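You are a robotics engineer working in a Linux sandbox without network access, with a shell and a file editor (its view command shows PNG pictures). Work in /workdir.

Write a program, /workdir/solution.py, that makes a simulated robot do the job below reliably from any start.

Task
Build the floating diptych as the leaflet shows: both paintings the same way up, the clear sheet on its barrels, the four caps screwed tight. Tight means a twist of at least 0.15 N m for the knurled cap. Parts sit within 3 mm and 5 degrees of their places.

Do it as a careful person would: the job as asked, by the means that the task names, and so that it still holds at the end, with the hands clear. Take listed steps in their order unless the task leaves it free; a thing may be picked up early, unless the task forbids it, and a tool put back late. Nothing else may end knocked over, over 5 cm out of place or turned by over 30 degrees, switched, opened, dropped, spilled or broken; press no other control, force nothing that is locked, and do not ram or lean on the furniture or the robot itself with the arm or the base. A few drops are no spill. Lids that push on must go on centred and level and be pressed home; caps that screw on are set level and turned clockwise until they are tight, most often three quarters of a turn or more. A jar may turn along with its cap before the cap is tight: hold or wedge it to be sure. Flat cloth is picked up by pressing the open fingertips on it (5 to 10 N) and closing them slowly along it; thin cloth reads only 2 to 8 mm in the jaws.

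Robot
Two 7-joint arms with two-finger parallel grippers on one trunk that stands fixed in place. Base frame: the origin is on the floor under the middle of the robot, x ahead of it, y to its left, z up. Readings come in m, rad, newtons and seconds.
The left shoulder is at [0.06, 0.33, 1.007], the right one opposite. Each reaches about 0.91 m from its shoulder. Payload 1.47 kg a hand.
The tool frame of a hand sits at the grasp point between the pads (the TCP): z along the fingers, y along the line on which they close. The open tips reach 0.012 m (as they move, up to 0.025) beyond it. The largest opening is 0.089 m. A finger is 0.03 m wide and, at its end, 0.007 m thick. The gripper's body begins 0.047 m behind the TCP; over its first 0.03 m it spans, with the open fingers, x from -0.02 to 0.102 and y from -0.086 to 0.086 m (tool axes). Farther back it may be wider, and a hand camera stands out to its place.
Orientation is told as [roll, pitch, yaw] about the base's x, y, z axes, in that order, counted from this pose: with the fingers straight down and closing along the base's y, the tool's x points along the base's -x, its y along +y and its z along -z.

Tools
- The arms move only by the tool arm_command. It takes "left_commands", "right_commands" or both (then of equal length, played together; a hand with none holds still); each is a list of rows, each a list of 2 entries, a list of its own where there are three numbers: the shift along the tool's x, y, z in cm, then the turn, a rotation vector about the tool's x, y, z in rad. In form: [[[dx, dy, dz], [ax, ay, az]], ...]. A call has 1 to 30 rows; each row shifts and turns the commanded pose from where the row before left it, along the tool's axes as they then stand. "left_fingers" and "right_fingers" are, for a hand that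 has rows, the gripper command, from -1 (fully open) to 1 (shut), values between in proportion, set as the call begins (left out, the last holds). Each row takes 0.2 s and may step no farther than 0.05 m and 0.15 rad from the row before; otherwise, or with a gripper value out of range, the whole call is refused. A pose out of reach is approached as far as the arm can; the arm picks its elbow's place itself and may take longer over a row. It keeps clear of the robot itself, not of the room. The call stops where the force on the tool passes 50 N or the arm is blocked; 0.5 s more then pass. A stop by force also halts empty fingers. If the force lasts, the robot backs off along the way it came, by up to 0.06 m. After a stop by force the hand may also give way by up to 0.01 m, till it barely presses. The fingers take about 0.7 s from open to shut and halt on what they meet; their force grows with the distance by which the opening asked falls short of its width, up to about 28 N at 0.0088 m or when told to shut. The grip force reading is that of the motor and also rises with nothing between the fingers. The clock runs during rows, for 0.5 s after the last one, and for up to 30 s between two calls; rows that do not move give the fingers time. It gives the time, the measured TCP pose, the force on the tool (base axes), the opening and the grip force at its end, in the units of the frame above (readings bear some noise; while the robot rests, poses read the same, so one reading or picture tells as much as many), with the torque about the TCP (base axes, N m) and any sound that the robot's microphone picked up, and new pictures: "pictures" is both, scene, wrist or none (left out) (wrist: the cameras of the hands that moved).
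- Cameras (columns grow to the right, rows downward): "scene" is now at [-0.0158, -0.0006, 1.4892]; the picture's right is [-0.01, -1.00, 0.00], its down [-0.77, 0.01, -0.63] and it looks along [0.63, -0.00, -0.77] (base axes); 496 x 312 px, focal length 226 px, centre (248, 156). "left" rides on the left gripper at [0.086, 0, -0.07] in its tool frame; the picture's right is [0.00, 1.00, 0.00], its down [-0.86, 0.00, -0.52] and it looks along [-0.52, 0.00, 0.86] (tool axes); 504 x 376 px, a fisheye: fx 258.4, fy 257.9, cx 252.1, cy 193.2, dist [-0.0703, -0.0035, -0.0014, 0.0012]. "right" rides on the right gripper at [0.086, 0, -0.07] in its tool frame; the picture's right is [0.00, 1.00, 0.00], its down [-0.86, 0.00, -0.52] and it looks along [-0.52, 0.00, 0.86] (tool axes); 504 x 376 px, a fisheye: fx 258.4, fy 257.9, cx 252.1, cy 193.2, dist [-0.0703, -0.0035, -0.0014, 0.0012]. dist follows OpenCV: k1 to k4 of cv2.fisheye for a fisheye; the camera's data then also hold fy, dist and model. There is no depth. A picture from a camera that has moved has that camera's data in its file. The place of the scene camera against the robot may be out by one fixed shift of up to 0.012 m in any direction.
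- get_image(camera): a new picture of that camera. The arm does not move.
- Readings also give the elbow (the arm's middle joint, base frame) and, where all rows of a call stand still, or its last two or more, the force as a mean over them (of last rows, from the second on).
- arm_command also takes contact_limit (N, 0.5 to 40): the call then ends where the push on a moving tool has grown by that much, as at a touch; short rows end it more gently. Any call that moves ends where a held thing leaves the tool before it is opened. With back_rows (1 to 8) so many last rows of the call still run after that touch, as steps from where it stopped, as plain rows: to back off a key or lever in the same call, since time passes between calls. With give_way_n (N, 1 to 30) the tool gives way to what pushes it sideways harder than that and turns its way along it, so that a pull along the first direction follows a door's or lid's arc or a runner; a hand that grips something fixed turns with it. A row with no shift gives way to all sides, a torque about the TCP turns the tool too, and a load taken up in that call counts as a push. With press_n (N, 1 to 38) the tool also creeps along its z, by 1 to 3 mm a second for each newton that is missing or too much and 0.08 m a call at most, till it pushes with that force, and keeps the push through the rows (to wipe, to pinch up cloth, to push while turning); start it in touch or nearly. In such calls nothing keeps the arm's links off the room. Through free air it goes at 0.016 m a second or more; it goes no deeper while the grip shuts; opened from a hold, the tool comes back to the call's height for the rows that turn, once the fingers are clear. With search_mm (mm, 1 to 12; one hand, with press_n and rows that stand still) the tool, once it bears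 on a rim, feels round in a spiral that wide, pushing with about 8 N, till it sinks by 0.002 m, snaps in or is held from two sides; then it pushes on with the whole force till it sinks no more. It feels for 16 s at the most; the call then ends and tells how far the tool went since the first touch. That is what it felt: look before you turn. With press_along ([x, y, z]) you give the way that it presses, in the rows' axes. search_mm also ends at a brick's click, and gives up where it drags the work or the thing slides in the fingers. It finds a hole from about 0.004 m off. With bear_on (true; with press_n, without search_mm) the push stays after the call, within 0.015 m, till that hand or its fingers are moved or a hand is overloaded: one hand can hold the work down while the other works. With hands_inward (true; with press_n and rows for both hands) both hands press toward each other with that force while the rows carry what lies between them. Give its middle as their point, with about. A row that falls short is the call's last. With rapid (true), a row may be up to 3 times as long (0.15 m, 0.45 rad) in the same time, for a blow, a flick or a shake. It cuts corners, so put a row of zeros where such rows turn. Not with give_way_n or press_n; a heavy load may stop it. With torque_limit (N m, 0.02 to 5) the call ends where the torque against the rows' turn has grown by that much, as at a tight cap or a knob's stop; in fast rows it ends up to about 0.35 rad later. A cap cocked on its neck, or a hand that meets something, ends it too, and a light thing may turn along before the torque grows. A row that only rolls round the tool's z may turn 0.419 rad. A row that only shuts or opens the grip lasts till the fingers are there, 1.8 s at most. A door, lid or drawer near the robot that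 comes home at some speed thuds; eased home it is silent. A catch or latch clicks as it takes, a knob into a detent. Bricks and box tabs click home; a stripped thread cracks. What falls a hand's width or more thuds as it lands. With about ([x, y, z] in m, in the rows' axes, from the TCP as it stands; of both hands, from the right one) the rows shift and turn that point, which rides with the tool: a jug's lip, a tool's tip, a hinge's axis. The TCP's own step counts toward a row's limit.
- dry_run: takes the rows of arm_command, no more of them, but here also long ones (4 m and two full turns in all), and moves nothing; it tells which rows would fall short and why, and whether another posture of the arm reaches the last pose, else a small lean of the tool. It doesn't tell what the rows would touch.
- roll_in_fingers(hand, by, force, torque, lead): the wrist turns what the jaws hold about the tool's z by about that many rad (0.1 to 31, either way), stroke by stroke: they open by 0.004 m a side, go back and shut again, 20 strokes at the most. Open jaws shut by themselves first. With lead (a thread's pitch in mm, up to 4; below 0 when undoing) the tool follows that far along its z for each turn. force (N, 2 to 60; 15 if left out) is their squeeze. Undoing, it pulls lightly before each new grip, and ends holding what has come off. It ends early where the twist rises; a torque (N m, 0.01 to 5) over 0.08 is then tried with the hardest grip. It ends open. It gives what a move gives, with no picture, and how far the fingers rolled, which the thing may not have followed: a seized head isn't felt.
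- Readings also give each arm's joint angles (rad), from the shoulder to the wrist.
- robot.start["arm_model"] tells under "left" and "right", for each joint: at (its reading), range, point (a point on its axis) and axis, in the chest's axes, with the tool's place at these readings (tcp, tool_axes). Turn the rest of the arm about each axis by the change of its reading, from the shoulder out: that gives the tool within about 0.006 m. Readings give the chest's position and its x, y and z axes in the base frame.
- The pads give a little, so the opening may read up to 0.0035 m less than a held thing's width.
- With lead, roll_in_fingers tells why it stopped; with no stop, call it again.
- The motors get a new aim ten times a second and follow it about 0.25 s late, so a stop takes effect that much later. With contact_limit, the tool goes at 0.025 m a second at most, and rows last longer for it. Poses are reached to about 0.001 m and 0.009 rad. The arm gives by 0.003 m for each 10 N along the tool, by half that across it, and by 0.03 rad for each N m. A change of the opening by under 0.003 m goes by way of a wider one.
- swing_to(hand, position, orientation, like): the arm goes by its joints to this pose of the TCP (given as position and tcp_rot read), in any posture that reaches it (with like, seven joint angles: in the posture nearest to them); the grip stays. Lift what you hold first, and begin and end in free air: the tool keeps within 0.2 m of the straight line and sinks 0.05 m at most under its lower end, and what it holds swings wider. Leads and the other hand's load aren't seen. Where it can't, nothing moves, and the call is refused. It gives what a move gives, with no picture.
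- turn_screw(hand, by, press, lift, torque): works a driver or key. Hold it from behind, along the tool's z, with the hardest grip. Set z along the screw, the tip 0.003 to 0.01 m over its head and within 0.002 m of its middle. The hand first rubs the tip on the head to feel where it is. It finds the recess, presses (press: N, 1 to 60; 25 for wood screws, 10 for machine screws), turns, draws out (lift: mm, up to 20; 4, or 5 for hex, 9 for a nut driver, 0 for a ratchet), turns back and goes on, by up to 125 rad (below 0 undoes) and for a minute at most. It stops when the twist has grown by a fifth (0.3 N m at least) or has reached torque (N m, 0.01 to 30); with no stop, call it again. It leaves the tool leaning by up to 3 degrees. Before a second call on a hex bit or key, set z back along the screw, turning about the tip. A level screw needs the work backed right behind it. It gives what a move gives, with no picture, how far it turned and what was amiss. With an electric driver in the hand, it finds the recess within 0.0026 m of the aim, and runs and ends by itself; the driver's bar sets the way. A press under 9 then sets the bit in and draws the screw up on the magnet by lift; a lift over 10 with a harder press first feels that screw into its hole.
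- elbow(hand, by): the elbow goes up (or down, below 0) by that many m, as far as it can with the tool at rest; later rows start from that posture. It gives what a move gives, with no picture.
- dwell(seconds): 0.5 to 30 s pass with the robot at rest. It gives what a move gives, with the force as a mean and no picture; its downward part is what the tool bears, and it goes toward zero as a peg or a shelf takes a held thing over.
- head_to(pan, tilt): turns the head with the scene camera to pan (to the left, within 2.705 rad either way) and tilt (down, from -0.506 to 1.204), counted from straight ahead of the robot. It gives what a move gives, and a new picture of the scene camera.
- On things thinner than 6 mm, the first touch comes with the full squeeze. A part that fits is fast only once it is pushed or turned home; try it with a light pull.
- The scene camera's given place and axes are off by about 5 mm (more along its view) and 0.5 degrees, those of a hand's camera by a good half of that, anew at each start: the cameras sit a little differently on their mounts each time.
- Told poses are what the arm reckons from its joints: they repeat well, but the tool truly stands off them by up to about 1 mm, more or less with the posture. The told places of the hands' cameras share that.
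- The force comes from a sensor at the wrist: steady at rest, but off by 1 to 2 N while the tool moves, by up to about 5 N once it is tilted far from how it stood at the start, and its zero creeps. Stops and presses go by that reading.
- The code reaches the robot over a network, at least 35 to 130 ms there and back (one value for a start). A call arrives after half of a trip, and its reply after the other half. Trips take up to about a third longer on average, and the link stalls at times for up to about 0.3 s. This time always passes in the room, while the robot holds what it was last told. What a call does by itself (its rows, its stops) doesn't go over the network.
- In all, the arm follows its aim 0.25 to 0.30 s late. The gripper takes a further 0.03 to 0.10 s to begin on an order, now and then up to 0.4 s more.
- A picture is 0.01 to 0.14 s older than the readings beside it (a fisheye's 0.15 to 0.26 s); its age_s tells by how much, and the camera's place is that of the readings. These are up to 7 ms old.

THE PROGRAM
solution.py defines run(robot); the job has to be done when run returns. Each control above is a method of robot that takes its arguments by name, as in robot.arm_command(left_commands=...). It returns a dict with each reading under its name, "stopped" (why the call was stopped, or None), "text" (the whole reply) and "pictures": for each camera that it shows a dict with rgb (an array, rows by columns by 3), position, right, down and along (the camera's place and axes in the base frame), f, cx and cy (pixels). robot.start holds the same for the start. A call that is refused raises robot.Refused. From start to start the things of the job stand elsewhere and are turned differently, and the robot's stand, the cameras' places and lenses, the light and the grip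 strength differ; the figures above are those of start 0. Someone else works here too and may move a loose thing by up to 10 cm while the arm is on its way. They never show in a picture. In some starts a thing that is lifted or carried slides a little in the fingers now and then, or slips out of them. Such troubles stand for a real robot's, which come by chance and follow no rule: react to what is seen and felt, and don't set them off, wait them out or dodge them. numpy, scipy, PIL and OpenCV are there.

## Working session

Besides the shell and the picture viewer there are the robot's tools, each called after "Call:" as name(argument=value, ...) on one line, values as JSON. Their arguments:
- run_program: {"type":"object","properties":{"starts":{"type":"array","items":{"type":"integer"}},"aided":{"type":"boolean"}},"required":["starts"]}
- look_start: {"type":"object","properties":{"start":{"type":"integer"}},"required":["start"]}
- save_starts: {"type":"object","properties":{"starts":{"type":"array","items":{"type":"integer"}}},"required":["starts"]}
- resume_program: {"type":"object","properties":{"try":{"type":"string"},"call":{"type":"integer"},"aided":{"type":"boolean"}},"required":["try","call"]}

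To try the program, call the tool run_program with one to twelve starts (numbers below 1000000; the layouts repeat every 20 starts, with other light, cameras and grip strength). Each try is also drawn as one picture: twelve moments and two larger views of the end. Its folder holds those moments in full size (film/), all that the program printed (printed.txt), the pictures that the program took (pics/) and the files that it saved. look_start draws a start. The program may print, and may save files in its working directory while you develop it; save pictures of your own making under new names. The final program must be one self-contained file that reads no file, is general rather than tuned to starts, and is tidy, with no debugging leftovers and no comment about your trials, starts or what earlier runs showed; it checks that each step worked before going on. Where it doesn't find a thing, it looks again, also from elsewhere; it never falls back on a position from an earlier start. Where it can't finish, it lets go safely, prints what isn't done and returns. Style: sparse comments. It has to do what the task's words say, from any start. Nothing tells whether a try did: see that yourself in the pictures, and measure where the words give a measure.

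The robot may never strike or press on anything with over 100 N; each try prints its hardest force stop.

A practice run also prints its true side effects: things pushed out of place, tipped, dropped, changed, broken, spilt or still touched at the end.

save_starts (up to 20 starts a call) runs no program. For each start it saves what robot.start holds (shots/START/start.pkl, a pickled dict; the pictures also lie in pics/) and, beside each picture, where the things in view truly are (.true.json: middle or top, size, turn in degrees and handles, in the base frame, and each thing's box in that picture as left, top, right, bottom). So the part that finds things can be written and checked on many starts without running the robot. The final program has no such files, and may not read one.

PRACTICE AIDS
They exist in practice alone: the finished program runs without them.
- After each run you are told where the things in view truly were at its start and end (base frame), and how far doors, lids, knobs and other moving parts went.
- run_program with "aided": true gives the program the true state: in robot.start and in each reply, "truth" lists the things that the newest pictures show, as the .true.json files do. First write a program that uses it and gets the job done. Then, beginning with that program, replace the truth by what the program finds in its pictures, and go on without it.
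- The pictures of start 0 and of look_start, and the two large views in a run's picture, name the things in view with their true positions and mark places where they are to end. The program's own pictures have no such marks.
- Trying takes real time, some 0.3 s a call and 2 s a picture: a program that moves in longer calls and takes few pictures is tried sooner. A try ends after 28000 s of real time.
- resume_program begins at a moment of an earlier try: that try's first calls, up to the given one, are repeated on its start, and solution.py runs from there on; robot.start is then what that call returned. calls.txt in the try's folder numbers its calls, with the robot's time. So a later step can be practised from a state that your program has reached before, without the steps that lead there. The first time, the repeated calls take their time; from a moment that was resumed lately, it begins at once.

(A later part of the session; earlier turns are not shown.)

```bash
cd /workdir; cat src/30_shapes.py src/40_scene.py
```

```text
# ---------------------------------------------------------------- the things' outlines

def plaque_skyline(eye):
    """The bevelled edges that face away from the camera; the origin is the middle of the top face."""
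    return [line(n * (d - BEVEL) if d - eye @ n > eye[2] else n * d - EZ * BEVEL, t, length - 0.003, n, WARM, 0.005)
            for n, d, t, length in sides(PLAQUE) if eye @ n < d]


def plaque_outline(eye):
    return plaque_skyline(eye) + [line(n * d - (n + EZ) * BEVEL / 2, t, length - 0.003, n, LIGHT + WARM, 0.008)
                                  for n, d, t, length in sides(PLAQUE) if eye @ n >= d]


def empty_plaque_outline(eye):
    return plaque_outline(eye) + [line(EY * y + n * d, t, length - 0.004, n, LIGHT, 0.008)
                                  for y in POCKET_Y.values() for n, d, t, length in sides(POCKET)]


def board_outline(eye):
    return [line(n * d, t, length - 0.01, n, -WARM, 0.012) for n, d, t, length in sides(BOARD)]


def leaflet_outline(eye, share=1.0):
    """The leaflet's origin is the middle of its foot; it leans back along x."""
    up = np.array([math.sin(LEAFLET_LEAN), 0, math.cos(LEAFLET_LEAN)])
    half = share * LEAFLET_HEIGHT / up[2] / 2
    return [line(0.001 * EZ, EY, LEAFLET_HALF_WIDTH, -up, LIGHT, 0.012),
            *(line(s * LEAFLET_HALF_WIDTH * EY + half * up, up, half, s * EY, LIGHT, 0.008) for s in (-1, 1))]


def sheet_outline(eye):
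    """The foot of each side that faces the camera, else its top edge."""
    half = SHEET + SHEET_RIM
    return [line(n * d + EZ * half[2] * np.sign(d - eye @ n), t, length - 0.003, n, GREEN, 0.005)
            for n, d, t, length in sides(half)]


def stud_outline(eye):
    return turned_outline(eye, [(STUD_R, -STUD_HEIGHT / 2), (STUD_R, STUD_HEIGHT / 2)], LIGHT, 36)


def painting_outline(eye):
    """Both edges of the white border, but not the outer one above a side that faces the camera."""
    return [line(EZ * CANVAS[2] + n * (d - inset), t, length - 0.004, way * n, LIGHT, 0.004)
            for n, d, t, length in sides(CANVAS) for inset, way in ((0, 1), (BORDER, -1))
            if inset or eye @ n < d + 0.03 * eye[2]]


def barrel_rim(_):
    return [ring(EZ * BARREL_H / 2, BARREL_R, LIGHT, 24)]


def barrel_outline(eye):
    return barrel_rim(eye) + [ring(EZ * BARREL_H / 2, BARREL_BORE, LIGHT, 16, dark_inside=True)]


def lying_barrel_outline(eye):
    """The bright side of a barrel whose axis lies along x, and its bore if that faces the camera."""
    half, tint = BARREL_H / 2, LIGHT + WARM
    angle = math.atan2(eye[2], eye[1]) + math.acos(BARREL_R / norm(eye[1:])) * np.array([-1, *np.linspace(-0.6, 0.6, 7), 1])
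    out = np.stack([0 * angle, np.cos(angle), np.sin(angle)], 1)
    parts = [line(BARREL_R * n, EX, half - 0.002, n, tint, 0.003) for n in out[[0, -1]]]
    parts += [edge(BARREL_R * out[1:-1] + s * half * EX, np.cross(EX, out[1:-1]), s * EX, tint) for s in (-1, 1)]
    if abs(eye[0]) - half > 0.4 * norm(eye):
        bore = ring(EZ * half * np.sign(eye[0]), BARREL_BORE, LIGHT, 6, dark_inside=True)
        parts.append(np.concatenate([bore[:, :3, ::-1], bore[:, 3:]], 1))
    return parts


def cap_outline(eye):
    half = CAP_H / 2
    profile = [(CAP_R - 0.001, -half), (CAP_R, 0.001 - half), (CAP_R, half - 0.001), (CAP_R - 0.001, half)]
    return turned_outline(eye, profile, GOLD, 40)


@dataclass(frozen=True, eq=False)
class Kind:
    """A kind of loose part: its shape, how it is searched for and how it is gripped."""
    name: str
    outline: Callable
    half: np.ndarray
    round: bool
    face: float
    turns: list
    step: float
    least_score: float
    tilts: tuple
    opening: float
    tip_height: float

    @property
    def width(self):
        return 2 * self.half[1]

    def extent(self, axes, direction):
        """How far the part reaches from its centre in this direction."""
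        d = np.abs(direction @ axes)
        return float(np.hypot(*d[:2]) * self.half[0] + d[2] * self.half[2] if self.round else d @ self.half)


PAINTING = Kind("painting", painting_outline, CANVAS, False, face=CANVAS[2], turns=yaws(0, 22, PI / 45),
                step=0.0015, least_score=0.19, tilts=(0.1, 0.19, 0.28), opening=0.074, tip_height=0.006)
BARREL = Kind("barrel", barrel_outline, np.array([BARREL_R, BARREL_R, BARREL_H / 2]), True, face=BARREL_H / 2,
              turns=[np.eye(3)], step=0.0012, least_score=0.45, tilts=(), opening=0.034, tip_height=0.007)
CAP = Kind("cap", cap_outline, np.array([CAP_R, CAP_R, CAP_H / 2]), True, face=0.0,
           turns=[np.eye(3)], step=0.0015, least_score=0.6, tilts=(0.58,), opening=0.042, tip_height=0.003)
LYING = Kind("barrel", lying_barrel_outline, np.array([BARREL_H / 2, BARREL_R, BARREL_R]), False, face=0.0,
             turns=yaws(0, 6, PI / 13), step=0.0015, least_score=0.42, tilts=(), opening=0.036, tip_height=0.003)
KINDS = (PAINTING, BARREL, CAP, LYING)


@dataclass(eq=False)
class Part:
    kind: Kind
    pose: Pose
    name: str
    score: float = 1.0

    def rank(self):
        return self.score + {PAINTING: 0.35, LYING: -0.2}.get(self.kind, 0.0)

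    def solid(self):
        return solid(self.pose, self.kind.half, self.kind.round)

    def hull(self, margin=0.0):
        return self.pose.at(corners(self.kind.half + margin))


def read_painting(view, part):
    """Names a painting by the hues of its ends and turns its x to the sky; false if they are alike."""
    patch = np.array([[x, y, CANVAS[2]] for x in (0.028, 0.033, 0.038) for y in np.linspace(-0.02, 0.02, 7)])
    hues = []
    for end in (1, -1):
        colours, _ = view.sample(view.project(part.pose.at(patch * [end, 1, 1]))[None])
        red, green, blue = np.log(np.median(colours[0], 0) + 3)
        hues.append(np.array([red - green, blue - green]))
    match = {"summer": (hues[0] - hues[1]) @ [0.0, 1.0], "evening": (hues[0] - hues[1]) @ [0.95, -0.3]}
    part.name = max(match, key=lambda name: abs(match[name]))
    if match[part.name] < 0:
        part.pose = part.pose @ Pose.flat([0, 0, 0], PI)
    log("read", part.name, {k: round(float(v), 2) for k, v in match.items()})
    return abs(match[part.name]) > 0.25


# ---------------------------------------------------------------- what lies where

class Scene:
    """The board, plaque, leaflet and sheet, the loose parts and the parts built in so far."""

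    def __init__(self):
        self.board = self.plaque = self.leaflet = self.sheet = None
        self.sheet_on = False
        self.sightings = []
        self.seats = []

    @property
    def loose(self):
        """The likeliest sightings, as many of each name as are still to be built in."""
        ranked = sorted(self.sightings, key=Part.rank, reverse=True)
        return [part for name, count in KIT.items() for part in
                [p for p in ranked if p.name == name][:count - sum(seat.name == name for seat in self.seats)]]

    @property
    def table(self):
        return self.board.p[2] - 2 * BOARD[2]

    @property
    def cruise(self):
        return self.board.p[2] + CRUISE

    def built(self):
        return [Part(part.kind, self.plaque @ part.pose, part.name) for part in self.seats]

    def ledges(self):
        """The raised surfaces, from low to high, as (top face, half size, height of the step)."""
        tops = [(self.plaque, PLAQUE)]
        if self.sheet_on:
            tops = [(self.plaque.moved(EZ * (SHEET_HEIGHT + SHEET[2])), SHEET)]
        ledges = [(self.board, BOARD, 2 * BOARD[2])] + [(top, half, top.p[2] - self.board.p[2]) for top, half in tops]
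        return ledges + [(part.pose.moved(EZ * CANVAS[2]), CANVAS, 2 * (CANVAS[2] - POCKET[2]))
                         for part in self.built() if part.kind is PAINTING and not self.sheet_on]

    def height(self, point):
        tops = [top.p[2] for top, half, _ in self.ledges() if (np.abs(top.local(point)) < half)[:2].all()]
        return max(tops, default=self.table)

    def on_table(self, point):
        x, y, _ = self.board.local(point)
        return -BOARD[0] - 0.06 < x < BOARD[0] + 0.28 and abs(y) < BOARD[1] + 0.25

    def leaflet_hull(self):
        back = LEAFLET_HEIGHT * math.tan(LEAFLET_LEAN)
        return self.leaflet.at([[x, s * (LEAFLET_HALF_WIDTH + 0.003), z] for s in (-1, 1)
                                for x, z in ((-0.003, 0), (back, LEAFLET_HEIGHT), (LEAFLET_DEPTH, 0))])

    def from_leaflet(self, points):
        half = np.array([LEAFLET_DEPTH / 2, LEAFLET_HALF_WIDTH, LEAFLET_HEIGHT / 2])
        block = solid(self.leaflet @ Pose.flat(half * [1, 0, 1]), half)(points)
        face = self.leaflet.local(points) @ [-math.cos(LEAFLET_LEAN), 0, math.sin(LEAFLET_LEAN)]
        return np.maximum(block, face) - 0.005

    def room(self, points, but=None):
        """The least distance from these points to anything that stands on the table."""
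        points = points.reshape(-1, 3)
        least = self.from_leaflet(points).min()
        low = points[points[:, 2] < self.cruise + 0.02]
        if len(low):
            solids = [part.solid() for part in self.loose + self.built() if part is not but]
            solids += [solid(self.plaque.moved(-EZ * 0.013), PLAQUE)]
            solids += [solid(self.plaque @ Pose.flat(stud), np.array([0.003, 0.003, STUD_HEIGHT]), True) for stud in STUDS]
            if self.sheet is not None and not self.sheet_on:
                solids += [solid(self.sheet.moved(-EZ * 0.023), SHEET + EZ * 0.023)]
            least = min(least, *(distance(low).min() for distance in solids))
        return least

    def headroom(self, points):
        """The least height of these points over the surface below them."""
        floor = np.full(len(points), self.table)
        for top, half, _ in self.ledges():
            floor[(np.abs(top.local(points)) < half + 0.002)[:, :2].all(1)] = top.p[2]
        return (points[:, 2] - floor).min()

    def level_rests(self, view, kind, seen):
        """Where a part on this line of sight would stand on each surface that can bear it."""
        rests = []
        for level in sorted({self.table, *(top.p[2] for top, _, _ in self.ledges())}):
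            p = view.slide(seen.at(EZ * kind.face), level + kind.half[2] + kind.face) - EZ * kind.face
            rest = Pose(p, seen.levelled().R)
            footprint = rest.at(corners(kind.half - 0.004))
            if any(abs(self.height(p + nudge) - level) < 1e-4 for nudge in corners(0.004)) \
                    and max(map(self.height, footprint)) < level + 1e-4:
                rests.append(rest)
        return rests

    def tipped_rests(self, view, kind, seen):
        """How a part on this line of sight would lie if it leant on the edge of the board or plaque."""
        rests = []
        for top, half, drop in self.ledges():
            local = top.local(seen.p)[:2]
            beyond = np.abs(local) - half[:2]
            way = np.maximum(beyond, 0) if beyond.min() > 0 else beyond == beyond.max()
            outward = top.R[:, :2] @ unit(way * np.sign(local))
            extent = kind.extent(seen.R, outward)
            if -0.006 < beyond.max() < extent + 0.004:
                for tilt in kind.tilts:
                    axes = rot(np.cross(EZ, outward) * tilt) @ seen.R
                    z = top.p[2] - drop + kind.extent(axes, EZ)
                    rests.append(Pose(view.slide(seen.at(EZ * kind.face), z + kind.face) - axes[:, 2] * kind.face, axes))
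        return rests

    def spot(self, view, kinds, middle, half, on_plaque=False):
        """Notes the loose parts that the picture shows about middle, on the plaque or else beside it."""
        hulls = [self.leaflet_hull(), *(part.hull(0.002) for part in self.built() if part.kind.round)]
        level = self.height(self.plaque.p) + 0.002
        if not on_plaque:
            hulls.append(self.plaque.at(corners(PLAQUE + 0.002) - EZ * PLAQUE[2]))
            level = self.table + BOARD[2]
        view = view.without(hulls)
        for kind in kinds:
            centre = np.r_[middle[:2], level + kind.half[2]]
            for score, pose in search(view, kind.outline, centre, half, kind.step, kind.turns, 8, kind.least_score, kind.face):
                found = fit([view], kind.outline, pose, level_spread(0.004, 0.004, 0.1), (3, 2))
                if not (self.on_table(pose.p) and found.good(0.35, 25 if kind is PAINTING else 9)):
                    continue
                pose = (self.level_rests(view, kind, found.pose) or [found.pose])[0]
                part = Part(kind, pose, kind.name, (score - kind.least_score) * found.share)
                if any(built.kind is kind and apart(built.pose.p, pose.p) < 0.02 for built in self.built()):
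                    continue
                if kind is not PAINTING or read_painting(view, part):
                    self.note(part)

    def note(self, new):
        """Of two sightings in one place, keeps the likelier."""
        def covers(a, b):
            doubtful = a.kind is PAINTING and b.kind is not PAINTING and a.score < 0.1
            return not doubtful and a.solid()(np.r_[b.pose.p[:2], a.pose.p[2]]) < 0.008

        rivals = [old for old in self.sightings if covers(old, new) or covers(new, old)]
        if all(new.rank() > old.rank() for old in rivals):
            self.sightings = [old for old in self.sightings if old not in rivals] + [new]

    def forget(self, part):
        self.sightings = [other for other in self.sightings if other is not part]

    def examine(self, view, part):
        """Measures a part from close by; tells whether it is still there."""
        kind = part.kind
        view = view.without([self.leaflet_hull(), *(built.hull() for built in self.built() if built.kind.round)])
        turns = kind.turns if kind.round else yaws(part.pose.yaw, 3, 0.05 if kind is PAINTING else 0.15)
        found = search(view, kind.outline, part.pose.p, 0.012, 0.001, turns, top=kind.face)
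        if not found:
            return False
        seen, tries = found[0][1], []
        for rest in self.level_rests(view, kind, seen):
            level = fit([view], kind.outline, rest, level_spread(0.003, 0.001, 0.1), (3, 2, 2))
            pose = Pose(view.slide(level.pose.at(EZ * kind.face), rest.p[2] + kind.face) - EZ * kind.face, level.pose.R)
            tries.append((level.share + 0.06 - 50 * abs(level.pose.p[2] - rest.p[2]), pose, level))
        rests = self.tipped_rests(view, kind, seen)
        for rest in rests + [seen] * (kind is PAINTING or not (rests or tries)):
            for _, pose in search(view, kind.outline, rest.p, 0.008, 0.001, [rest.R], top=kind.face):
                tipped = fit([view], kind.outline, pose, [0.004, 0.004, 0.002, 0.1, 0.1, 0.05], (5, 4, 3, 2, 2))
                tries.append((tipped.share, tipped.pose, tipped))
        if not tries:
            return False
        _, pose, best = max(tries, key=lambda entry: entry[0])
        log("examine", part.name, [(round(float(m), 2), round(p.tilt, 2), round(f.share, 2), f.count) for m, p, f in tries], round(found[0][0], 2), pose.p, round(pose.yaw, 2))
        if not best.good({PAINTING: 0.75, BARREL: 0.75, CAP: 0.6, LYING: 0.45}[kind]):
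            return False
        part.pose, part.score = pose, 1.0
        return read_painting(view, part) if kind is PAINTING else found[0][0] > kind.least_score - 0.1

    def track_plaque(self, view, hidden=()):
        """Measures the plaque anew, by the sheet once that is on; gives how far it moved, or None if unseen."""
        view = view.without([*hidden, *(part.hull() for part in self.loose + self.built() if part.kind is not PAINTING)])
        outline, rise, blur = (sheet_outline, SHEET_HEIGHT, 0.25) if self.sheet_on else (plaque_outline, 0.0, 1e-3)
        before = self.plaque.moved(EZ * rise)
        found = fit([view], outline, before, level_spread(0.0015, 1e-5, 0.015), (5, 3, 2), blur=blur)
        if not found.good(0.65, 20):
            for _, pose in search(view, outline, before.p, 0.13, 0.002, yaws(before.yaw, 16, 0.035), least=0.3):
                found = fit([view], outline, pose, level_spread(0.004, 1e-5, 0.04), (6, 3, 2), blur=blur)
        log("plaque", (found.pose.p - before.p) * 1000, round(found.pose.yaw, 4), round(found.share, 2), found.count)
        if not found.good(0.65, 20):
            return None
        self.plaque = found.pose.moved(-EZ * rise)
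        return max(apart(found.pose.at(stud), before.at(stud)) for stud in STUDS)
```

```bash
cd /workdir; cat src/50_arm.py src/70_sheet.py src/debug.py
```

```text
# ---------------------------------------------------------------- the arms

WRIST_LENGTH, WRIST_OFFSET, ARM_SPAN = 0.247, 0.076, 0.636
TWIST_LIMIT = 2.7
ROW_SHIFT, ROW_TURN, ROWS = 0.045, 0.14, 30
TOUCHED = "as much as was asked"


def divide(between, start, goal, shift=ROW_SHIFT):
    """Poses from between(share) that lie no more than a row apart."""
    count = max(1, math.ceil(max(norm(goal.p - start.p) / shift, start.angle_to(goal) / ROW_TURN)))
    while True:
        poses = [between(k / count) for k in range(1, count)] + [goal]
        if all(a.angle_to(b) < ROW_TURN * 1.05 for a, b in zip([start] + poses, poses)):
            return poses
        count += 1 + count // 8


def rows(poses):
    steps = [a.inverse() @ b for a, b in zip(poses, poses[1:])]
    return [[(step.p * 100).tolist(), rotvec(step.R).tolist()] for step in steps]


def play(paths, opening=None, rest=0, **options):
    """Moves the arms along their paths together; gives why they stopped short, if they did."""
    length = max(map(len, paths.values())) + rest
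    paths = {arm: [arm.pose, *path] for arm, path in paths.items()}
    paths = {arm: (path + path[-1:] * length)[:length + 1] for arm, path in paths.items()}
    for first in range(0, length, ROWS):
        orders = {arm.side + "_commands": rows(path[first:first + ROWS + 1]) for arm, path in paths.items()}
        if opening is not None:
            orders.update({arm.side + "_fingers": 1 - 2 * opening / FULL_OPENING for arm in paths})
        reply = next(iter(paths)).robot.arm_command(**orders, **options)
        for arm in paths:
            arm.read(reply)
        log.move(paths, first, options, reply)
        if reply["stopped"]:
            return reply["stopped"]
    return None


def move(goals, shift=ROW_SHIFT, **options):
    """Straight moves of one hand or of both in step."""
    count = max(len(divide(functools.partial(arm.pose.toward, goal), arm.pose, goal, shift)) for arm, goal in goals.items())
    return play({arm: [arm.pose.toward(goal, (k + 1) / count) for k in range(count)] for arm, goal in goals.items()}, **options)


def lower(goals, top, force=4.0):
    """Takes the hands to top above their goals, then down until they touch; gives where each ends from its goal."""
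    heights = [top, *np.linspace(top, 0, math.ceil(top / 0.004) + 1)]
    stopped = play({arm: [goal.moved(EZ * z) for z in heights] for arm, goal in goals.items()}, contact_limit=force)
    if stopped and TOUCHED not in stopped:
        raise Mishap(stopped)
    return np.array([arm.pose.p - goal.p for arm, goal in goals.items()])


def feel_for_hole(goals, rim, through, force=4.0):
    """Lowers a load that may be held up at rim over its goal, until it gets below through.

    After each miss the hands aim where the hole is then likeliest to be.
    """
    steps = np.arange(-16, 17) * 0.00025
    places = np.stack(np.broadcast_arrays(steps[:, None], steps, 0.0), -1)
    chance = (1 + (norm(places) / 0.0018) ** 2) ** -2.5
    for _ in range(24):
        aim = places[np.unravel_index(gaussian_filter(chance, 2).argmax(), chance.shape)] - EZ * 0.003
        landed = aim + lower({arm: goal.moved(aim) for arm, goal in goals.items()}, rim + 0.006, force)
        log("probe", aim[:2] * 1000, landed * 1000)
        if landed[:, 2].max() < through:
            return True
        chance *= 1 - 0.9 * np.exp(-(norm(places - landed.mean(0) * [1, 1, 0]) / 0.0009) ** 4)
    return False


class Arm:
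    def __init__(self, robot, side, scene):
        self.robot, self.side, self.scene = robot, side, scene
        self.sign = 1 if side == "left" else -1
        self.shoulder = np.add(robot.start["chest position"], robot.start["arm_model"][side]["point"][1])
        self.home = Pose(self.shoulder + [0.24, self.sign * 0.2, 0.02], tool_axes(0.0))
        self.mount = np.zeros(6)
        self.load = np.zeros((0, 3))
        self.read(robot.start)

    def read(self, reply):
        axes = Rotation.from_euler("xyz", reply[self.side + "_tcp_rot"]).as_matrix() @ tool_axes(PI)
        self.pose = Pose(np.array(reply[self.side + "_position"], float), axes)
        self.width = reply[self.side + "_width"]
        self.swivel = reply[self.side + "_joint angles"][2]
        self.force = np.array(reply[self.side + "_force"], float)

    def look(self):
        reply = self.robot.get_image(camera=self.side)
        log.picture(self, reply)
        return View(reply["pictures"][self.side], self.mount, self.pose, self.width)

    def move(self, goal, **options):
        return move({self: goal}, **options)

    def set_fingers(self, opening):
        return play({self: []}, opening, rest=4)

    def swing_home(self):
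        """Brings the arm into the posture that all later moves keep: elbow up, camera outward."""
        like = [-self.sign * self.azimuth(self.home), -0.3, 0, 2.1, 0, 1.3, 0]
        orientation = Rotation.from_matrix(self.home.R @ tool_axes(PI).T).as_euler("xyz")
        self.read(self.robot.swing_to(hand=self.side, position=self.home.p.tolist(), orientation=orientation.tolist(), like=like))

    def go_home(self):
        if not self.is_at(self.home, 0.02):
            self.travel(self.home)
        if abs(self.swivel) > 0.3:
            self.swing_home()

    def azimuth(self, pose):
        return heading(pose.p - WRIST_LENGTH * pose.R[:, 2] - self.shoulder)

    def posture(self, pose):
        """The tool's lean from straight down, and its twist from facing away from the shoulder."""
        lean = turn_between(-EZ, pose.R[:, 2])
        return lean, wrap(heading(rot(-lean) @ pose.R[:, 0]) - self.azimuth(pose))

    def posed(self, p, lean, twist):
        azimuth = self.azimuth(Pose(p, rot(lean) @ tool_axes(0.0)))
        return Pose(p, rot(lean) @ tool_axes(azimuth + twist))

    def wrist_joint(self, pose):
        outward = self.posed(pose.p, self.posture(pose)[0], 0.0).R[:, 0]
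        return pose.p - WRIST_LENGTH * pose.R[:, 2] - WRIST_OFFSET * outward

    def reaches(self, pose, slack=0.0):
        wrist = pose.p - WRIST_LENGTH * pose.R[:, 2]
        return (norm(self.wrist_joint(pose) - self.shoulder) < ARM_SPAN + slack
                and apart(wrist, self.shoulder) > 0.16 - 2 * slack
                and abs(self.posture(pose)[1]) < TWIST_LIMIT + 20 * slack)

    def leaning(self, pose, about):
        """The pose, turned about a point by the least lean that brings it within reach."""
        axis = np.cross(unit((pose.p - self.shoulder) * [1, 1, 0]), EZ)
        for angle in sorted(np.arange(-0.4, 0.9, 0.08), key=abs):
            leant = Pose(about + rot(axis * angle) @ (pose.p - about), rot(axis * angle) @ pose.R)
            if self.reaches(leant):
                return leant
        raise Mishap("a viewpoint is out of reach")

    def points(self, pose, *widths):
        joint = self.wrist_joint(pose) + 0.055 * np.r_[np.eye(3), -np.eye(3), unit(corners(1))]
        return np.r_[pose.at(np.r_[hand_points(*(round(w, 3) for w in widths or [self.width])), self.load]), joint]

    def load_hulls(self):
        return [self.pose.at(self.load)] if len(self.load) else []

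    def raised(self, pose, *widths):
        """The pose straight above at which hand and load pass over everything but the leaflet."""
        return pose.moved(EZ * max(0.0, self.scene.cruise - self.points(pose, *widths)[:, 2].min()))

    def arc(self, start, goal):
        (lean_a, twist_a), (lean_b, twist_b) = self.posture(start), self.posture(goal)
        return divide(lambda s: self.posed(start.p + s * (goal.p - start.p), lean_a + s * (lean_b - lean_a),
                                           twist_a + s * (twist_b - twist_a)), start, goal)

    def route(self, goal, widths):
        """A way at cruising height to the goal, with detours if the leaflet or the shoulder is in between."""
        start = self.raised(self.pose, *widths)

        def gap(pose):
            return self.scene.from_leaflet(self.points(pose, *widths)).min()

        needed = min(0.02, gap(start) - 0.002, gap(goal) - 0.002)
        aside = [np.zeros(3)] + [self.scene.leaflet.R @ way * length for length in (0.07, 0.15) for way in
                                 (-EX, self.sign * EY, unit(self.sign * EY - EX), EX)]
        for first, last in sorted(itertools.product(aside, aside), key=lambda pair: norm(np.array(pair)).sum()):
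            stops = [self.pose, start, start.moved(first), goal.moved(last), goal]
            path = [self.raised(pose, *widths) if leg else pose for leg, (a, b) in enumerate(zip(stops, stops[1:]))
                    if norm(a.p - b.p) + a.angle_to(b) > 1e-6 for pose in self.arc(a, b)]
            if all(self.reaches(pose, 0.01) and gap(pose) >= min(needed, gap(self.pose)) for pose in path):
                return path or [goal]
        raise Mishap("there is no clear way for the hand")

    def travel(self, goal, opening=None):
        """Goes over the table to the goal, or to cruising height above it, and comes to rest."""
        widths = (self.width, opening or self.width)
        goal = self.raised(goal, *widths)
        path = self.route(goal, widths)
        path = [pose for a, b in zip([self.pose] + path, path) for pose in divide(functools.partial(a.toward, b), a, b, 0.049)]
        stopped = play({self: path}, opening, rest=2)
        if not stopped and not self.is_at(goal, 0.003):
            stopped = self.move(goal, rest=3)
        if stopped or not self.is_at(goal, 0.01):
            raise Mishap(stopped or "the hand fell short")

    def is_at(self, pose, within):
        return norm(self.pose.p - pose.p) < within and self.pose.angle_to(pose) < 7 * within

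    def lower(self, goal, top, force=4.0):
        """Comes straight down on the goal from top above it; gives how far short it stopped."""
        if not self.is_at(goal.moved(EZ * top), 0.008):
            self.move(goal.moved(EZ * top), shift=0.02)
        return lower({self: goal}, top, force)[0, 2]

    def let_go(self, opening):
        self.set_fingers(min(opening, FULL_OPENING))
        self.load = np.zeros((0, 3))
        self.move(self.raised(self.pose), rest=2)

    # -------- the sheet

    def notch(self, arm, sheet, back=0.0):
        """The tool pose whose slanted fingers cradle the sheet's short edge on that arm's side."""
        z, upper = unit(np.array([0, -arm.sign, -1.0])), unit(np.array([0, -arm.sign, 1.0]))
        p = EY * arm.sign * (SHEET[1] - BITE) + EZ * SHEET[2] - z * (fingertip(NOTCH) + back) - upper * NOTCH / 2
        return sheet @ Pose(p, np.stack([EX, np.cross(z, EX), z], 1))

    def carry_sheet(self, way, turn=0.0, **options):
        """Shifts both hands, and turns them about the point between them."""
        middle, turn = self.between_hands().p, rot(EZ * turn)
        goals = {arm: Pose(middle + way + turn @ (arm.pose.p - middle), turn @ arm.pose.R) for arm in self.arms}
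        for _ in range(4):
            stopped = move(goals, **options)
            if not self.holds_sheet():
                raise Mishap("the sheet slipped out")
            if not stopped or TOUCHED in stopped:
                return
        raise Mishap(stopped)

    def holds_sheet(self):
        return max(arm.width for arm in self.arms) > NOTCH - SQUEEZE + 0.0012

    def between_hands(self):
        left, right = self.left.pose.p, self.right.pose.p
        return Pose.flat((left + right) / 2, heading(left - right) - PI / 2)

    def see_sheet(self, guess):
        views = [arm.look() for arm in self.arms]
        found = fit(views, sheet_outline, guess, [0.004, 0.004, 0.0005, 0.003, 0.02, 0.03], (10, 6, 3, 2))
        log("see_sheet", (found.pose.p - guess.p) * 1000, rotvec(found.pose.R @ guess.R.T) * 1000, round(found.share, 2), found.count, [((f.pose.p - found.pose.p) * 1000, round(f.share, 2)) for f in (fit([v], sheet_outline, found.pose, level_spread(0.003, 1e-5, 0.005), (3, 2)) for v in views)])
        if not found.good(0.4, 40):
            raise Mishap("the sheet is not where it was expected")
        return views, found.pose

    def take_sheet(self):
        scene = self.scene
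        self.find_sheet([scene.sheet])
        for arm in self.arms:
            arm.travel(self.notch(arm, scene.sheet, 0.05), NOTCH + 0.018)
        move({arm: self.notch(arm, scene.sheet, 0.045) for arm in self.arms}, rest=2)
        seen = self.see_sheet(scene.sheet)[1]
        if apart(seen.p, scene.sheet.p) > 0.004:
            raise Mishap("the sheet has been moved")
        move({arm: self.notch(arm, scene.sheet, 0.03) for arm in self.arms})
        if move({arm: self.notch(arm, scene.sheet) for arm in self.arms}, shift=0.005, contact_limit=5):
            move({arm: self.notch(arm, scene.sheet, 0.045) for arm in self.arms})
            raise Mishap("the fingers met something at the sheet")
        play({arm: [] for arm in self.arms}, NOTCH - SQUEEZE, rest=4)
        self.sheet_grip = self.between_hands().inverse() @ scene.sheet
        if not self.holds_sheet():
            raise Mishap("the fingers missed the sheet")

    def held_sheet(self):
        return self.between_hands() @ self.sheet_grip

    def bring_sheet(self, place, **options):
        """Carries the sheet level over a place, then down or up to it."""
        sheet = self.held_sheet()
        self.carry_sheet((place.p - sheet.p) * [1, 1, 0], wrap(place.yaw - sheet.yaw), shift=0.025)
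        self.carry_sheet(EZ * (place.p[2] - self.held_sheet().p[2]), shift=0.008, contact_limit=4, **options)

    def release_sheet(self):
        self.scene.sheet, self.sheet_grip = self.held_sheet(), None
        play({arm: [] for arm in self.arms}, NOTCH + 0.008, rest=4)
        move({arm: arm.pose @ Pose.flat([0, 0, -0.045]) for arm in self.arms}, shift=0.015)

    def return_sheet(self):
        """Lays a sheet that won't go on back where it was taken from."""
        place = self.scene.sheet
        try:
            self.carry_sheet(EZ * max(0.0, place.p[2] + 0.025 - self.held_sheet().p[2]), shift=0.015)
            self.bring_sheet(place.moved(-EZ * 0.003))
        except Mishap:
            pass
        self.release_sheet()

    def lay_sheet(self):
        scene = self.scene
        self.take_sheet()
        self.carry_sheet(EZ * 0.025, shift=0.015)
        for attempt in range(4):
            self.bring_sheet(scene.plaque.moved(EZ * (STUD_HEIGHT + SHEET[2] + 0.008)), rest=2)
            views, sheet = self.see_sheet(self.held_sheet())
            self.sheet_grip = self.between_hands().inverse() @ sheet
            plaque = fit(views, plaque_outline, scene.plaque, level_spread(0.002, 0.001, 0.015), (5, 3, 2), blur=1e-3)
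            log("sheet over plaque", (plaque.pose.p - scene.plaque.p) * 1000, round(plaque.pose.yaw, 4), round(plaque.share, 2), plaque.count, "off", (sheet.p - plaque.pose.p) * 1000, round(sheet.yaw - plaque.pose.yaw, 4))
            if not plaque.good(0.4, 30):
                raise Mishap("the plaque is not under the sheet")
            scene.plaque = Pose(np.r_[plaque.pose.p[:2], scene.plaque.p[2]], plaque.pose.R)
            if max(apart(sheet.at(stud), scene.plaque.at(stud)) for stud in STUDS) < 0.0008 + 0.0003 * attempt:
                break
        way = scene.plaque.p + EZ * SHEET_HEIGHT - sheet.p
        rim = STUD_HEIGHT - BARREL_H
        if not feel_for_hole({arm: arm.pose.moved(way) for arm in self.arms}, rim + 0.002, rim / 2, force=3):
            raise Mishap("the sheet won't go over the studs")
        self.release_sheet()

    def install_sheet(self):
        scene = self.scene
        self.lay_sheet()
        place = scene.plaque.moved(EZ * SHEET_HEIGHT)
        view = self.view_of(self.right, place.p, place.yaw, 0.11)
        found = fit([view], sheet_outline, place, [0.004, 0.004, 0.005, 0.05, 0.05, 0.03], (8, 5, 3, 2))
        log("sheet seated?", (found.pose.p - place.p) * 1000, rotvec(found.pose.R @ place.R.T) * 57.3, round(found.share, 2), found.count)
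        if not (found.good(0.5, 40) and found.pose.p[2] < place.p[2] + 0.004 and found.pose.tilt < 0.035):
            raise Mishap("the sheet doesn't lie on the barrels")
        scene.sheet_on = True
        scene.track_plaque(view)

    # -------- the caps

    def tighten(self, seat):
        scene, options = self.scene, []
        for arm, twist in itertools.product((self.right, self.left), (0.0, -0.6, 0.6)):
            cap = scene.plaque @ seat
            tool = arm.posed(cap.p + EZ * (fingertip(CAP.width) + CAP.tip_height + 0.001 - CAP.half[2]), np.zeros(3), twist)
            if arm.reaches(tool) and arm.reaches(tool.moved(EZ * 0.04)):
                options.append((abs(twist) + 2 * (arm is self.left), arm, tool))
        if not options:
            raise Stuck("a cap is out of reach")
        _, arm, tool = min(options, key=lambda option: option[0])
        self.use(arm).travel(tool.moved(EZ * 0.055), CAP.opening)
        view = arm.look()
        moved = scene.track_plaque(view)
        if moved is None:
            self.refind_plaque(arm)
        if moved is None or moved > 0.01:
            raise Mishap("the plaque has moved")
        cap = fit([view], cap_outline, scene.plaque @ seat, level_spread(0.002, 1e-5, 1e-5), (4, 3, 2))
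        log("cap", (cap.pose.p - (scene.plaque @ seat).p) * 1000, round(cap.share, 2), cap.count)
        if arm.lower(Pose(np.r_[cap.pose.p[:2], tool.p[2]], tool.R), 0.016, force=5) > 0.003:
            raise Mishap("the fingers met something at the cap")
        for _ in range(4):
            reply = self.robot.roll_in_fingers(hand=arm.side, by=15, force=20, torque=TIGHT, lead=THREAD_LEAD_MM)
            arm.read(reply)
            log("roll", arm.side, arm.pose.p, reply["clock"], log.extra(reply))
            if "torque asked" in reply["text"]:
                break
        else:
            raise Mishap("the cap turns without getting tight")
        log.twist(arm)
        arm.let_go(CAP.opening)
        seat.p[2] -= THREAD_LENGTH
        if not self.is_seated(arm, CAP, seat):
            raise Stuck("a cap is not on its stud")

    def build(self):
        self.get_bearings()
        for name, y in POCKET_Y.items():
            seat = Pose.flat([0, y, CANVAS[2] - 2 * POCKET[2]])
            self.attempt(f"setting the {name} painting", self.install, name, seat, tries=8)
        for stud in STUDS:
            self.attempt("setting a barrel", self.install, "barrel", Pose.flat(stud + EZ * BARREL_H / 2), tries=8)
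        self.attempt("laying the sheet", self.install_sheet)
        for stud in STUDS:
            seat = Pose.flat(stud + EZ * (SHEET_HEIGHT + SHEET[2] + THREAD_LENGTH + CAP_H / 2))
            self.attempt("setting a cap", self.install, "cap", seat, tries=8)
            self.attempt("tightening a cap", self.tighten, seat)

    def stand_clear(self):
        self.free_hands()
        for arm in self.arms:
            if self.scene.leaflet is not None:
                arm.travel(arm.home, FULL_OPENING)


def run(robot):
    job = Job(robot)
    try:
        job.build()
        print("The diptych is built.")
    except (Stuck, robot.Refused) as trouble:
        print(f"Not finished, stopped at {trouble}.")
    try:
        job.stand_clear()
    except (Mishap, robot.Refused) as trouble:
        print(f"The hands could not be taken all the way back: {trouble}.")
    log.truth("end")


import pickle, re, time, traceback
np.set_printoptions(precision=4, suppress=True, linewidth=250)


class _Log:
    def __init__(self):
        self.file, self.count, self.state, self.calls = None, 0, {}, 0

    def fmt(self, a):
        if isinstance(a, np.ndarray):
            return "[" + " ".join(("%.1f" if np.abs(a).max() > 1.3 else "%.4f") % x for x in a.ravel()) + "]"
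        if isinstance(a, (list, tuple)):
            return "(" + " ".join(map(self.fmt, a)) + ")"
        return "%.4g" % a if isinstance(a, float) else str(a)

    def __call__(self, *a):
        self.file = self.file or open("log.txt", "w")
        print("%d" % self.calls, *map(self.fmt, a), file=self.file, flush=True)

    def picture(self, arm, reply):
        self.count += 1
        s = arm.scene
        state = {k: (getattr(s, k).p, getattr(s, k).R) for k in ("plaque", "board", "leaflet", "sheet") if getattr(s, k) is not None}
        pickle.dump((reply["pictures"][arm.side], {k: v for k, v in reply.items() if k != "pictures"}, arm.side, arm.mount, state, (arm.pose.p, arm.pose.R, arm.width)), open("p_%d.pkl" % self.count, "wb"))
        self("   pic", self.count, arm.side)

    def move(self, paths, first, options, reply):
        out = []
        for arm, path in paths.items():
            aim = path[min(first + ROWS, len(path) - 1)]
            out.append((arm.side[0], arm.pose.p, ((arm.pose.p - aim.p) * 1000).round(1).tolist(), round(arm.pose.angle_to(aim) * 1000), arm.force.round(1).tolist(), arm.width, "q", [round(x, 2) for x in reply[arm.side + "_joint angles"][:3]]))
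            if not reply["stopped"] and norm(arm.pose.p - aim.p) > 0.003:
                out.append((reply[arm.side + "_joint angles"], self.extra(reply)))
        self("   move", out, options or "", reply["clock"], (reply["stopped"] or "").replace("the force on the tool changed by as much as was asked", "TOUCH")[:70])

    def extra(self, reply):
        return [l[:260] for l in reply["text"].split("\n") if not re.match(r"(left_|right_|chest|head|clock|right joints allow|left joints allow)", l)]

    def twist(self, arm):
        if not TWIST_TEST:
            return
        r = arm.robot
        key = arm.side + "_ft_torque"
        twist = arm.posture(arm.pose)[1]
        q7 = r.dwell(seconds=0.5)[arm.side + "_joint angles"][6]
        arm.move(arm.posed(arm.pose.p, np.zeros(3), 0.0))
        zero = r.dwell(seconds=0.5)[key][2]
        arm.set_fingers(0.0)
        start, out = arm.pose, []
        for k in range(14):
            reply = r.arm_command(**{arm.side + "_commands": [[[0, 0, 0], [0, 0, 0.012]]] + [[[0, 0, 0], [0, 0, 0]]] * 2})
            arm.read(reply)
            out.append((round(arm.pose.angle_to(start), 3), round(reply[key][2] - zero, 3)))
            if abs(out[-1][1]) > 0.26:
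                break
        self("TWIST", out)

    def truth(self, tag):
        self(tag, "cpu %.0f" % time.process_time())


TWIST_TEST = True
log = _Log()
_run = run


class _Counted:
    def __init__(self, robot):
        self._robot = robot

    def __getattr__(self, name):
        thing = getattr(self._robot, name)
        if name in ("start", "Refused"):
            return thing

        def call(**k):
            reply = thing(**k)
            log.calls += 1
            for line in reply["text"].split("\n"):
                if re.search("sound|heard|thud|click|crack", line):
                    log("SOUND", line[:200])
            return reply
        return call


def run(robot):
    try:
        _run(_Counted(robot))
    except Exception:
        log("CRASH", traceback.format_exc())
        print("CRASH", traceback.format_exc()[-300:])
```

```bash
cd /workdir; sed -n 1,330p src/60_job.py
```

```text
# ---------------------------------------------------------------- the job

@dataclass
class Hold:
    """A part in a hand; grip is the part's pose in the tool's frame."""
    arm: Arm
    part: Part
    grip: Pose

    @property
    def pose(self):
        return self.arm.pose @ self.grip

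    @property
    def axes(self):
        """Along the pads, across them and up."""
        across = self.arm.pose.R[:, 1]
        along = unit(np.cross(across, EZ))
        return np.stack([along, across, np.cross(along, across)], 1)

    def is_firm(self):
        return abs(self.arm.width - self.part.kind.width) < 0.0035

    def set_pose(self, pose):
        self.grip = self.arm.pose.inverse() @ pose
        self.arm.load = self.grip.at(corners(self.part.kind.half))

    def tool_for(self, pose):
        return pose @ self.grip.inverse()


@dataclass
class Plan:
    cost: float
    arm: Arm
    tool: Pose
    direct: bool


def crowding(gap, wanted=0.012):
    return 60 * max(0.0, wanted - gap) + 4 * (gap < 0.003)


def is_ready(part):
    """Whether the part can go to its seat as it lies, or must first be stood level."""
    return part.kind is PAINTING or part.kind.round and part.pose.tilt < 0.07


def grips(part):
    """Tool poses that take the part by its sides, each with a cost."""
    kind, frame, shifts = part.kind, part.pose, (0.0,)
    if kind is LYING:
        shifts = (0.004, 0.009, -0.009, 0.0)
    elif not is_ready(part):
        frame = Pose.flat(part.pose.p, heading(part.pose.R[:, 2]))
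    facings = np.arange(24) * PI / 12 if kind.round and is_ready(part) else (0.0, PI)
    for facing, pitch, shift, lift in itertools.product(
            facings, (0.0, 0.15, -0.15, 0.3, -0.3, 0.45, 0.6, 0.75), shifts, (0.0, 0.003, 0.006, 0.009)):
        axes = tool_axes(facing, pitch)
        anchor = np.array([np.clip(-0.025 * pitch, -0.007, 0.007), 0, fingertip(kind.width)])
        height = kind.tip_height + lift - kind.half[2] + (0.015 - abs(anchor[0])) * abs(math.sin(pitch))
        if height < kind.half[2] - 0.004 if kind is not LYING else height < -0.002:
            tool = frame @ Pose(EZ * height + shift * tool_axes(facing)[:, 0] - axes @ anchor, axes)
            upend = 1.5 * (pitch + 0.3) + 3 * (shift < 0.003) + 20 * abs(shift - 0.004)
            yield (upend if kind is LYING else 2.5 * pitch ** 2) + 120 * lift, tool


class Job:
    def __init__(self, robot):
        self.robot = robot
        self.scene = Scene()
        self.arms = self.left, self.right = Arm(robot, "left", self.scene), Arm(robot, "right", self.scene)
        self.hold = None
        self.sheet_grip = None
        self.surveys = 0
        self.random = np.random.default_rng(0)

    def attempt(self, what, step, *arguments, tries=4):
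        for _ in range(tries):
            try:
                log("==", what)
                return step(*arguments)
            except (Mishap, self.robot.Refused) as mishap:
                log("MISHAP", what, mishap)
                reason = mishap
                self.free_hands()
        raise Stuck(f"{what}: {reason}")

    def use(self, arm):
        """Takes the other hand out of the way, and sets this arm's elbow right if it has wandered."""
        (self.left if arm is self.right else self.right).go_home()
        if abs(arm.swivel) > 0.7 and not self.hold:
            arm.go_home()
        return arm

    def free_hands(self):
        """Sets down what a hand still holds, and lifts the hands."""
        if self.sheet_grip:
            self.return_sheet()
        hold = self.hold
        if hold and abs(hold.arm.width - hold.part.kind.width) < 0.008:
            try:
                self.put_aside()
            except (Mishap, self.robot.Refused):
                hold.arm.move(hold.arm.pose.moved(-EZ * 0.09), contact_limit=4)
        if self.hold:
            self.hold = None
            self.scene.sightings = []
            hold.arm.let_go(hold.part.kind.opening)
        for arm in self.arms:
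            arm.load = np.zeros((0, 3))
            if self.scene.board is not None and norm(arm.raised(arm.pose).p - arm.pose.p) > 0.002:
                arm.move(arm.raised(arm.pose))

    # -------- getting bearings

    def overview(self):
        """Finds the large things roughly with the head camera."""
        scene = self.scene
        for pan, tilt in ((0.0, 0.9), (0.25, 0.8), (-0.25, 1.0), (0.0, 0.7)):
            view = View(self.robot.head_to(pan=pan, tilt=tilt)["pictures"]["scene"])
            middle = np.array([0.55, 0.0, TABLE_GUESS + 2 * (BOARD[2] + PLAQUE[2])])
            plaque = search(view, empty_plaque_outline, middle, (0.3, 0.45), 0.004, yaws(0, 6, 0.08), least=0.5)
            if not plaque:
                continue
            scene.plaque = fit([view], empty_plaque_outline, plaque[0][1], level_spread(0.01, 1e-5, 0.1), (3, 2)).pose
            base = scene.plaque.p - EZ * 2 * PLAQUE[2]
            board = search(view, board_outline, base, 0.15, 0.005, yaws(0, 10, 0.02), least=0.3)
            leaflet = search(view, functools.partial(leaflet_outline, share=0.3), base + [0.22, 0, -2 * BOARD[2]],
                             (0.17, 0.3), 0.005, yaws(0, 9, 0.05), least=0.45)
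            sheets = search(view.without([scene.plaque.at(corners(PLAQUE + 0.01))]), sheet_outline, base + EZ * 0.047,
                            (0.15, 0.45), 0.004, yaws(0, 5, 0.08), count=3, least=0.08)
            log("overview", plaque[0][0], [s for s, _ in board], [s for s, _ in leaflet], [(round(s, 2), p.p) for s, p in sheets])
            if board and leaflet and sheets:
                scene.board = board[0][1]
                scene.leaflet = fit([view], leaflet_outline, leaflet[0][1], level_spread(0.01, 1e-5, 0.05), (4, 3, 2)).pose
                return [scene.plaque.inverse() @ pose for _, pose in sheets]
        raise Stuck("the plaque, the board, the leaflet or the sheet is not to be seen")

    def view_of(self, arm, target, facing, height, pitch=0.0, opening=FULL_OPENING):
        """A picture with the target in its middle and the fingertips about height over it."""
        axes = tool_axes(facing, pitch)
        pose = arm.leaning(Pose(target + axes @ [0.5 * height - 0.02, 0, -height], axes), target)
        for _ in range(15):
            if self.scene.from_leaflet(arm.points(pose, opening or arm.width)).min() > 0.03:
                break
            pose = pose.moved(-self.scene.leaflet.R[:, 0] * 0.015)
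        self.use(arm).travel(pose, opening)
        return arm.look()

    def calibrate(self, arm):
        """Feels the plaque's height, then fits its pose and the camera's mount to pictures from several sides."""
        scene, views = self.scene, []
        outward = heading(scene.plaque.p - arm.shoulder)
        for twist, height, aside in ((0, 0.2, 0), (-1.9, 0.11, 0), (0, 0.075, -0.05), (1.9, 0.11, 0), (0, 0.075, 0.05)):
            views.append(self.view_of(arm, scene.plaque.at(EY * aside * arm.sign), outward - arm.sign * twist, height))
            if len(views) == 1:
                found = search(views[0], empty_plaque_outline, scene.plaque.p, 0.13, 0.002, yaws(scene.plaque.yaw, 10, 0.04), least=0.3)
                if not found:
                    self.overview()
                    raise Mishap("the plaque is not where it was seen")
                shift = found[0][1].p - scene.plaque.p
                scene.plaque = found[0][1]
                if norm(shift) < 0.035:
                    scene.board, scene.leaflet = scene.board.moved(shift), scene.leaflet.moved(shift)
        rough = fit(views, plaque_skyline, scene.plaque, level_spread(0.01, 0.02, 0.05), (12, 8, 4, 2), mount=arm.mount, blur=1e-3)
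        if not rough.good(0.6, 200):
            raise Mishap("the pictures of the plaque disagree")
        spot = Pose(rough.pose.at([0, arm.sign * STUDS[0][1], fingertip(0.016) - 0.008]), tool_axes(rough.pose.yaw))
        arm.travel(spot, 0.016)
        short = arm.lower(spot, 0.018, force=3)
        felt = rough.pose.moved(EZ * (short - 0.008))
        arm.move(arm.raised(arm.pose))
        if not 0.002 < short < 0.014:
            raise Mishap("the plaque was not felt where it was seen")
        found = fit(views, plaque_skyline, felt, [0.01, 0.01, 1e-4, 0.001, 0.001, 0.05], (4, 2, 2), mount=rough.mount, blur=1e-3)
        log("calibrate", arm.side, rough.pose.p, found.pose.p, rotvec(found.pose.R) * 1000, round(found.share, 2), found.mount * 1000)
        rise = EZ * (found.pose.p[2] - scene.plaque.p[2])
        scene.board, scene.leaflet = scene.board.moved(rise), scene.leaflet.moved(rise)
        arm.mount, scene.plaque = found.mount, found.pose.levelled()

    def find_sheet(self, guesses):
        scene = self.scene
        for guess in guesses:
            arm = self.left if scene.plaque.local(guess.p)[1] > -0.1 else self.right
            for _ in range(2):
                view = self.view_of(arm, guess.p, guess.yaw, 0.115)
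                if apart(guess.p, scene.plaque.p) > 0.2:
                    view = view.without([scene.plaque.at(corners(PLAQUE + 0.003) - EZ * PLAQUE[2])])
                for _, pose in search(view, sheet_outline, guess.p, 0.13, 0.002, yaws(guess.yaw, 10, 0.04), least=0.25):
                    found = fit([view], sheet_outline, pose, level_spread(0.005, 0.003, 0.05), (5, 3, 2))
                    log("sheet", found.pose.p, round(found.pose.yaw, 3), round(found.share, 2), found.count)
                    if found.good(0.65, 50) and apart(pose.p, guess.p) < 0.03:
                        scene.sheet = found.pose
                        return
                    guess = pose
        raise Mishap("the clear sheet is not to be seen")

    def survey(self):
        """Looks over the table for loose parts; later rounds look from other sides and farther."""
        scene, later = self.scene, self.surveys > 0
        self.surveys += 1
        spots = [(self.right, -0.06, 0.03), (self.right, -0.08, -0.19), (self.right, -0.07, -0.43),
                 (self.right, 0.14, -0.45), (self.right, 0.12, -0.27)]
        if self.surveys % 3 == 0:
            spots += [(self.left, 0.04, 0.13), (self.left, -0.08, 0.33)]
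        views = []
        for arm, x, y in spots:
            spot = scene.board.at([x, y, 0]) + later * self.random.normal(0, 0.025, 3) * [1, 1, 0]
            facing = scene.board.yaw + arm.sign * (PI / 2 if self.surveys % 2 else 0.5)
            views.append((spot, self.view_of(arm, spot, facing, 0.22, -0.25)))
        if not later:
            pictures = [view for _, view in views]
            board = fit(pictures, board_outline, scene.board, level_spread(0.02, 1e-5, 0.03), (16, 8, 4, 2))
            leaflet = fit(pictures, leaflet_outline, scene.leaflet, level_spread(0.01, 1e-5, 0.04), (12, 6, 3, 2))
            log("board", board.pose.p, round(board.pose.yaw, 3), round(board.share, 2), "leaflet", leaflet.pose.p, round(leaflet.pose.yaw, 3), round(leaflet.share, 2), leaflet.pose.p - scene.leaflet.p)
            scene.board = board.pose if board.good(0.4) else scene.board
            scene.leaflet = leaflet.pose if leaflet.good(0.4) else scene.leaflet
        scene.sightings = []
        for spot, view in views:
            scene.spot(view, KINDS, spot, 0.22)
        if later:
            scene.spot(views[0][1], KINDS, scene.plaque.p, PLAQUE[:2], on_plaque=True)
        log("survey", [(p.name + "L" * (p.kind is LYING), p.pose.p, round(p.score, 2)) for p in scene.loose], len(scene.sightings))

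    def get_bearings(self):
        for arm in self.arms:
            arm.swing_home()
        sheets = self.overview()
        self.attempt("calibrating the left camera", self.calibrate, self.left)
        self.attempt("finding the sheet", self.find_sheet, [self.scene.plaque @ pose for pose in sheets], tries=2)
        self.attempt("calibrating the right camera", self.calibrate, self.right)

    def refind_plaque(self, arm):
        for twist, height in ((0.0, 0.16), (-1.2 * arm.sign, 0.22)):
            view = self.view_of(arm, self.scene.plaque.p, heading(self.scene.plaque.p - arm.shoulder) + twist, height,
                                opening=None if self.hold else FULL_OPENING)
            if self.scene.track_plaque(view, arm.load_hulls()) is not None:
                return
        raise Mishap("the plaque is not to be seen")

    # -------- picking up

    def seat_tool(self, hold, seat):
        """The best tool pose that puts the held part on its seat, with its cost."""
        arm, kind, options = hold.arm, hold.part.kind, []
        for yaw in np.arange(24) * PI / 12 if kind.round else [0.0]:
            tool = hold.tool_for(self.scene.plaque @ seat @ Pose.flat([0, 0, 0], yaw))
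            if arm.reaches(tool) and arm.reaches(tool.moved(EZ * HOVER)):
                options.append((0.15 * arm.posture(tool)[1] ** 2, tool))
        best = (math.inf, None)
        for cost, tool in sorted(options, key=lambda option: option[0]):
            if cost < best[0]:
                gap = self.scene.room(tool.at(hand_points(round(kind.width + 0.008, 3))), but=hold.part)
                best = min(best, (cost + 100 * max(0.0, 0.003 - gap) + 10 * (gap < -0.003), tool), key=lambda option: option[0])
        return best

    def plan_pick(self, part, seat, near=None):
        """The cheapest grip that is clear of everything; near is a tool pose to keep close to."""
        scene, kind, best = self.scene, part.kind, Plan(math.inf, None, None, False)
        seat_costs = {}
        for arm in (self.right, self.left):
            options = []
            for cost, tool in grips(part):
                turn = 0.3 * tool.angle_to(near) if near else self.random.uniform(0, 0.05)
                if apart(tool.p, arm.shoulder) < 0.9:
                    options.append((cost + turn + 0.03 * arm.posture(tool)[1] ** 2 + 0.8 * (arm is self.left), tool))
            for cost, tool in sorted(options, key=lambda option: option[0]):
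                if cost >= best.cost:
                    break
                if not (arm.reaches(tool) and arm.reaches(tool.moved(EZ * 0.07))):
                    continue
                points = arm.points(tool, kind.opening, kind.width)
                if scene.headroom(points) < 0.002:
                    continue
                leaflet = scene.from_leaflet(np.r_[points, points + EZ * 0.07]).min()
                cost += crowding(scene.room(points, but=part)) + crowding(leaflet, 0.03) + 10 * (leaflet < 0)
                direct = is_ready(part)
                if direct and cost < best.cost:
                    grip = tool.inverse() @ part.pose
                    key = (arm, *np.round(np.r_[grip.p, grip.R[:, 0 if kind is PAINTING else 2]], 3))
                    if key not in seat_costs:
                        seat_costs[key] = self.seat_tool(Hold(arm, part, grip), seat)[0]
                    direct = seat_costs[key] < 3
                    cost += min(seat_costs[key], 3)
                if cost < best.cost:
                    best = Plan(cost, arm, tool, direct)
        return best

    def choose(self, name, seat):
        for _ in range(4):
            parts = [part for part in self.scene.loose if part.name == name]
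            if parts:
                plans = [(self.plan_pick(part, seat), part) for part in parts]
                plan, part = min(plans, key=lambda pair: pair[0].cost + 3 * (not is_ready(pair[1])) - 4 * min(pair[1].rank(), 0.2))
                if plan.cost < 12:
                    return part, plan
            self.survey()
        raise Mishap(f"no {name} is to be seen that a hand can get at")

    def approach(self, name, seat):
        """Goes over a part and looks at it until the grip planned on it holds still."""
        scene = self.scene
        part, plan = self.choose(name, seat)
        for _ in range(8):
            log("plan", part.name, part.pose.p, plan.arm.side, round(plan.cost, 2), plan.direct, "lean/twist", plan.arm.posture(plan.tool))
            arm = self.use(plan.arm)
            arm.travel(arm.raised(plan.tool, part.kind.width), part.kind.opening)
            view = arm.look()
            if not scene.examine(view, part) or part.name != name:
                if part.name == name:
                    scene.forget(part)
                scene.spot(view, [kind for kind in KINDS if kind.name == part.kind.name], part.pose.p, 0.13)
                part, plan = self.choose(name, seat)
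                continue
            scene.spot(view, (PAINTING, BARREL, CAP), part.pose.p, 0.08)
            before, plan = plan, self.plan_pick(part, seat, plan.tool)
            if plan.cost >= 12:
                raise Mishap(f"no hand can get at the {name}")
            if plan.arm is arm and apart(plan.tool.p, before.tool.p) < 0.015 and plan.tool.angle_to(before.tool) < 0.3:
                return part, plan
        raise Mishap(f"the {name} can't be made out")

    def pick(self, part, plan):
        arm, kind = plan.arm, part.kind
        if arm.lower(plan.tool, 0.026, force=5) > 0.003:
            raise Mishap("the fingers met something on the way down")
        arm.set_fingers(kind.width - 0.008)
```

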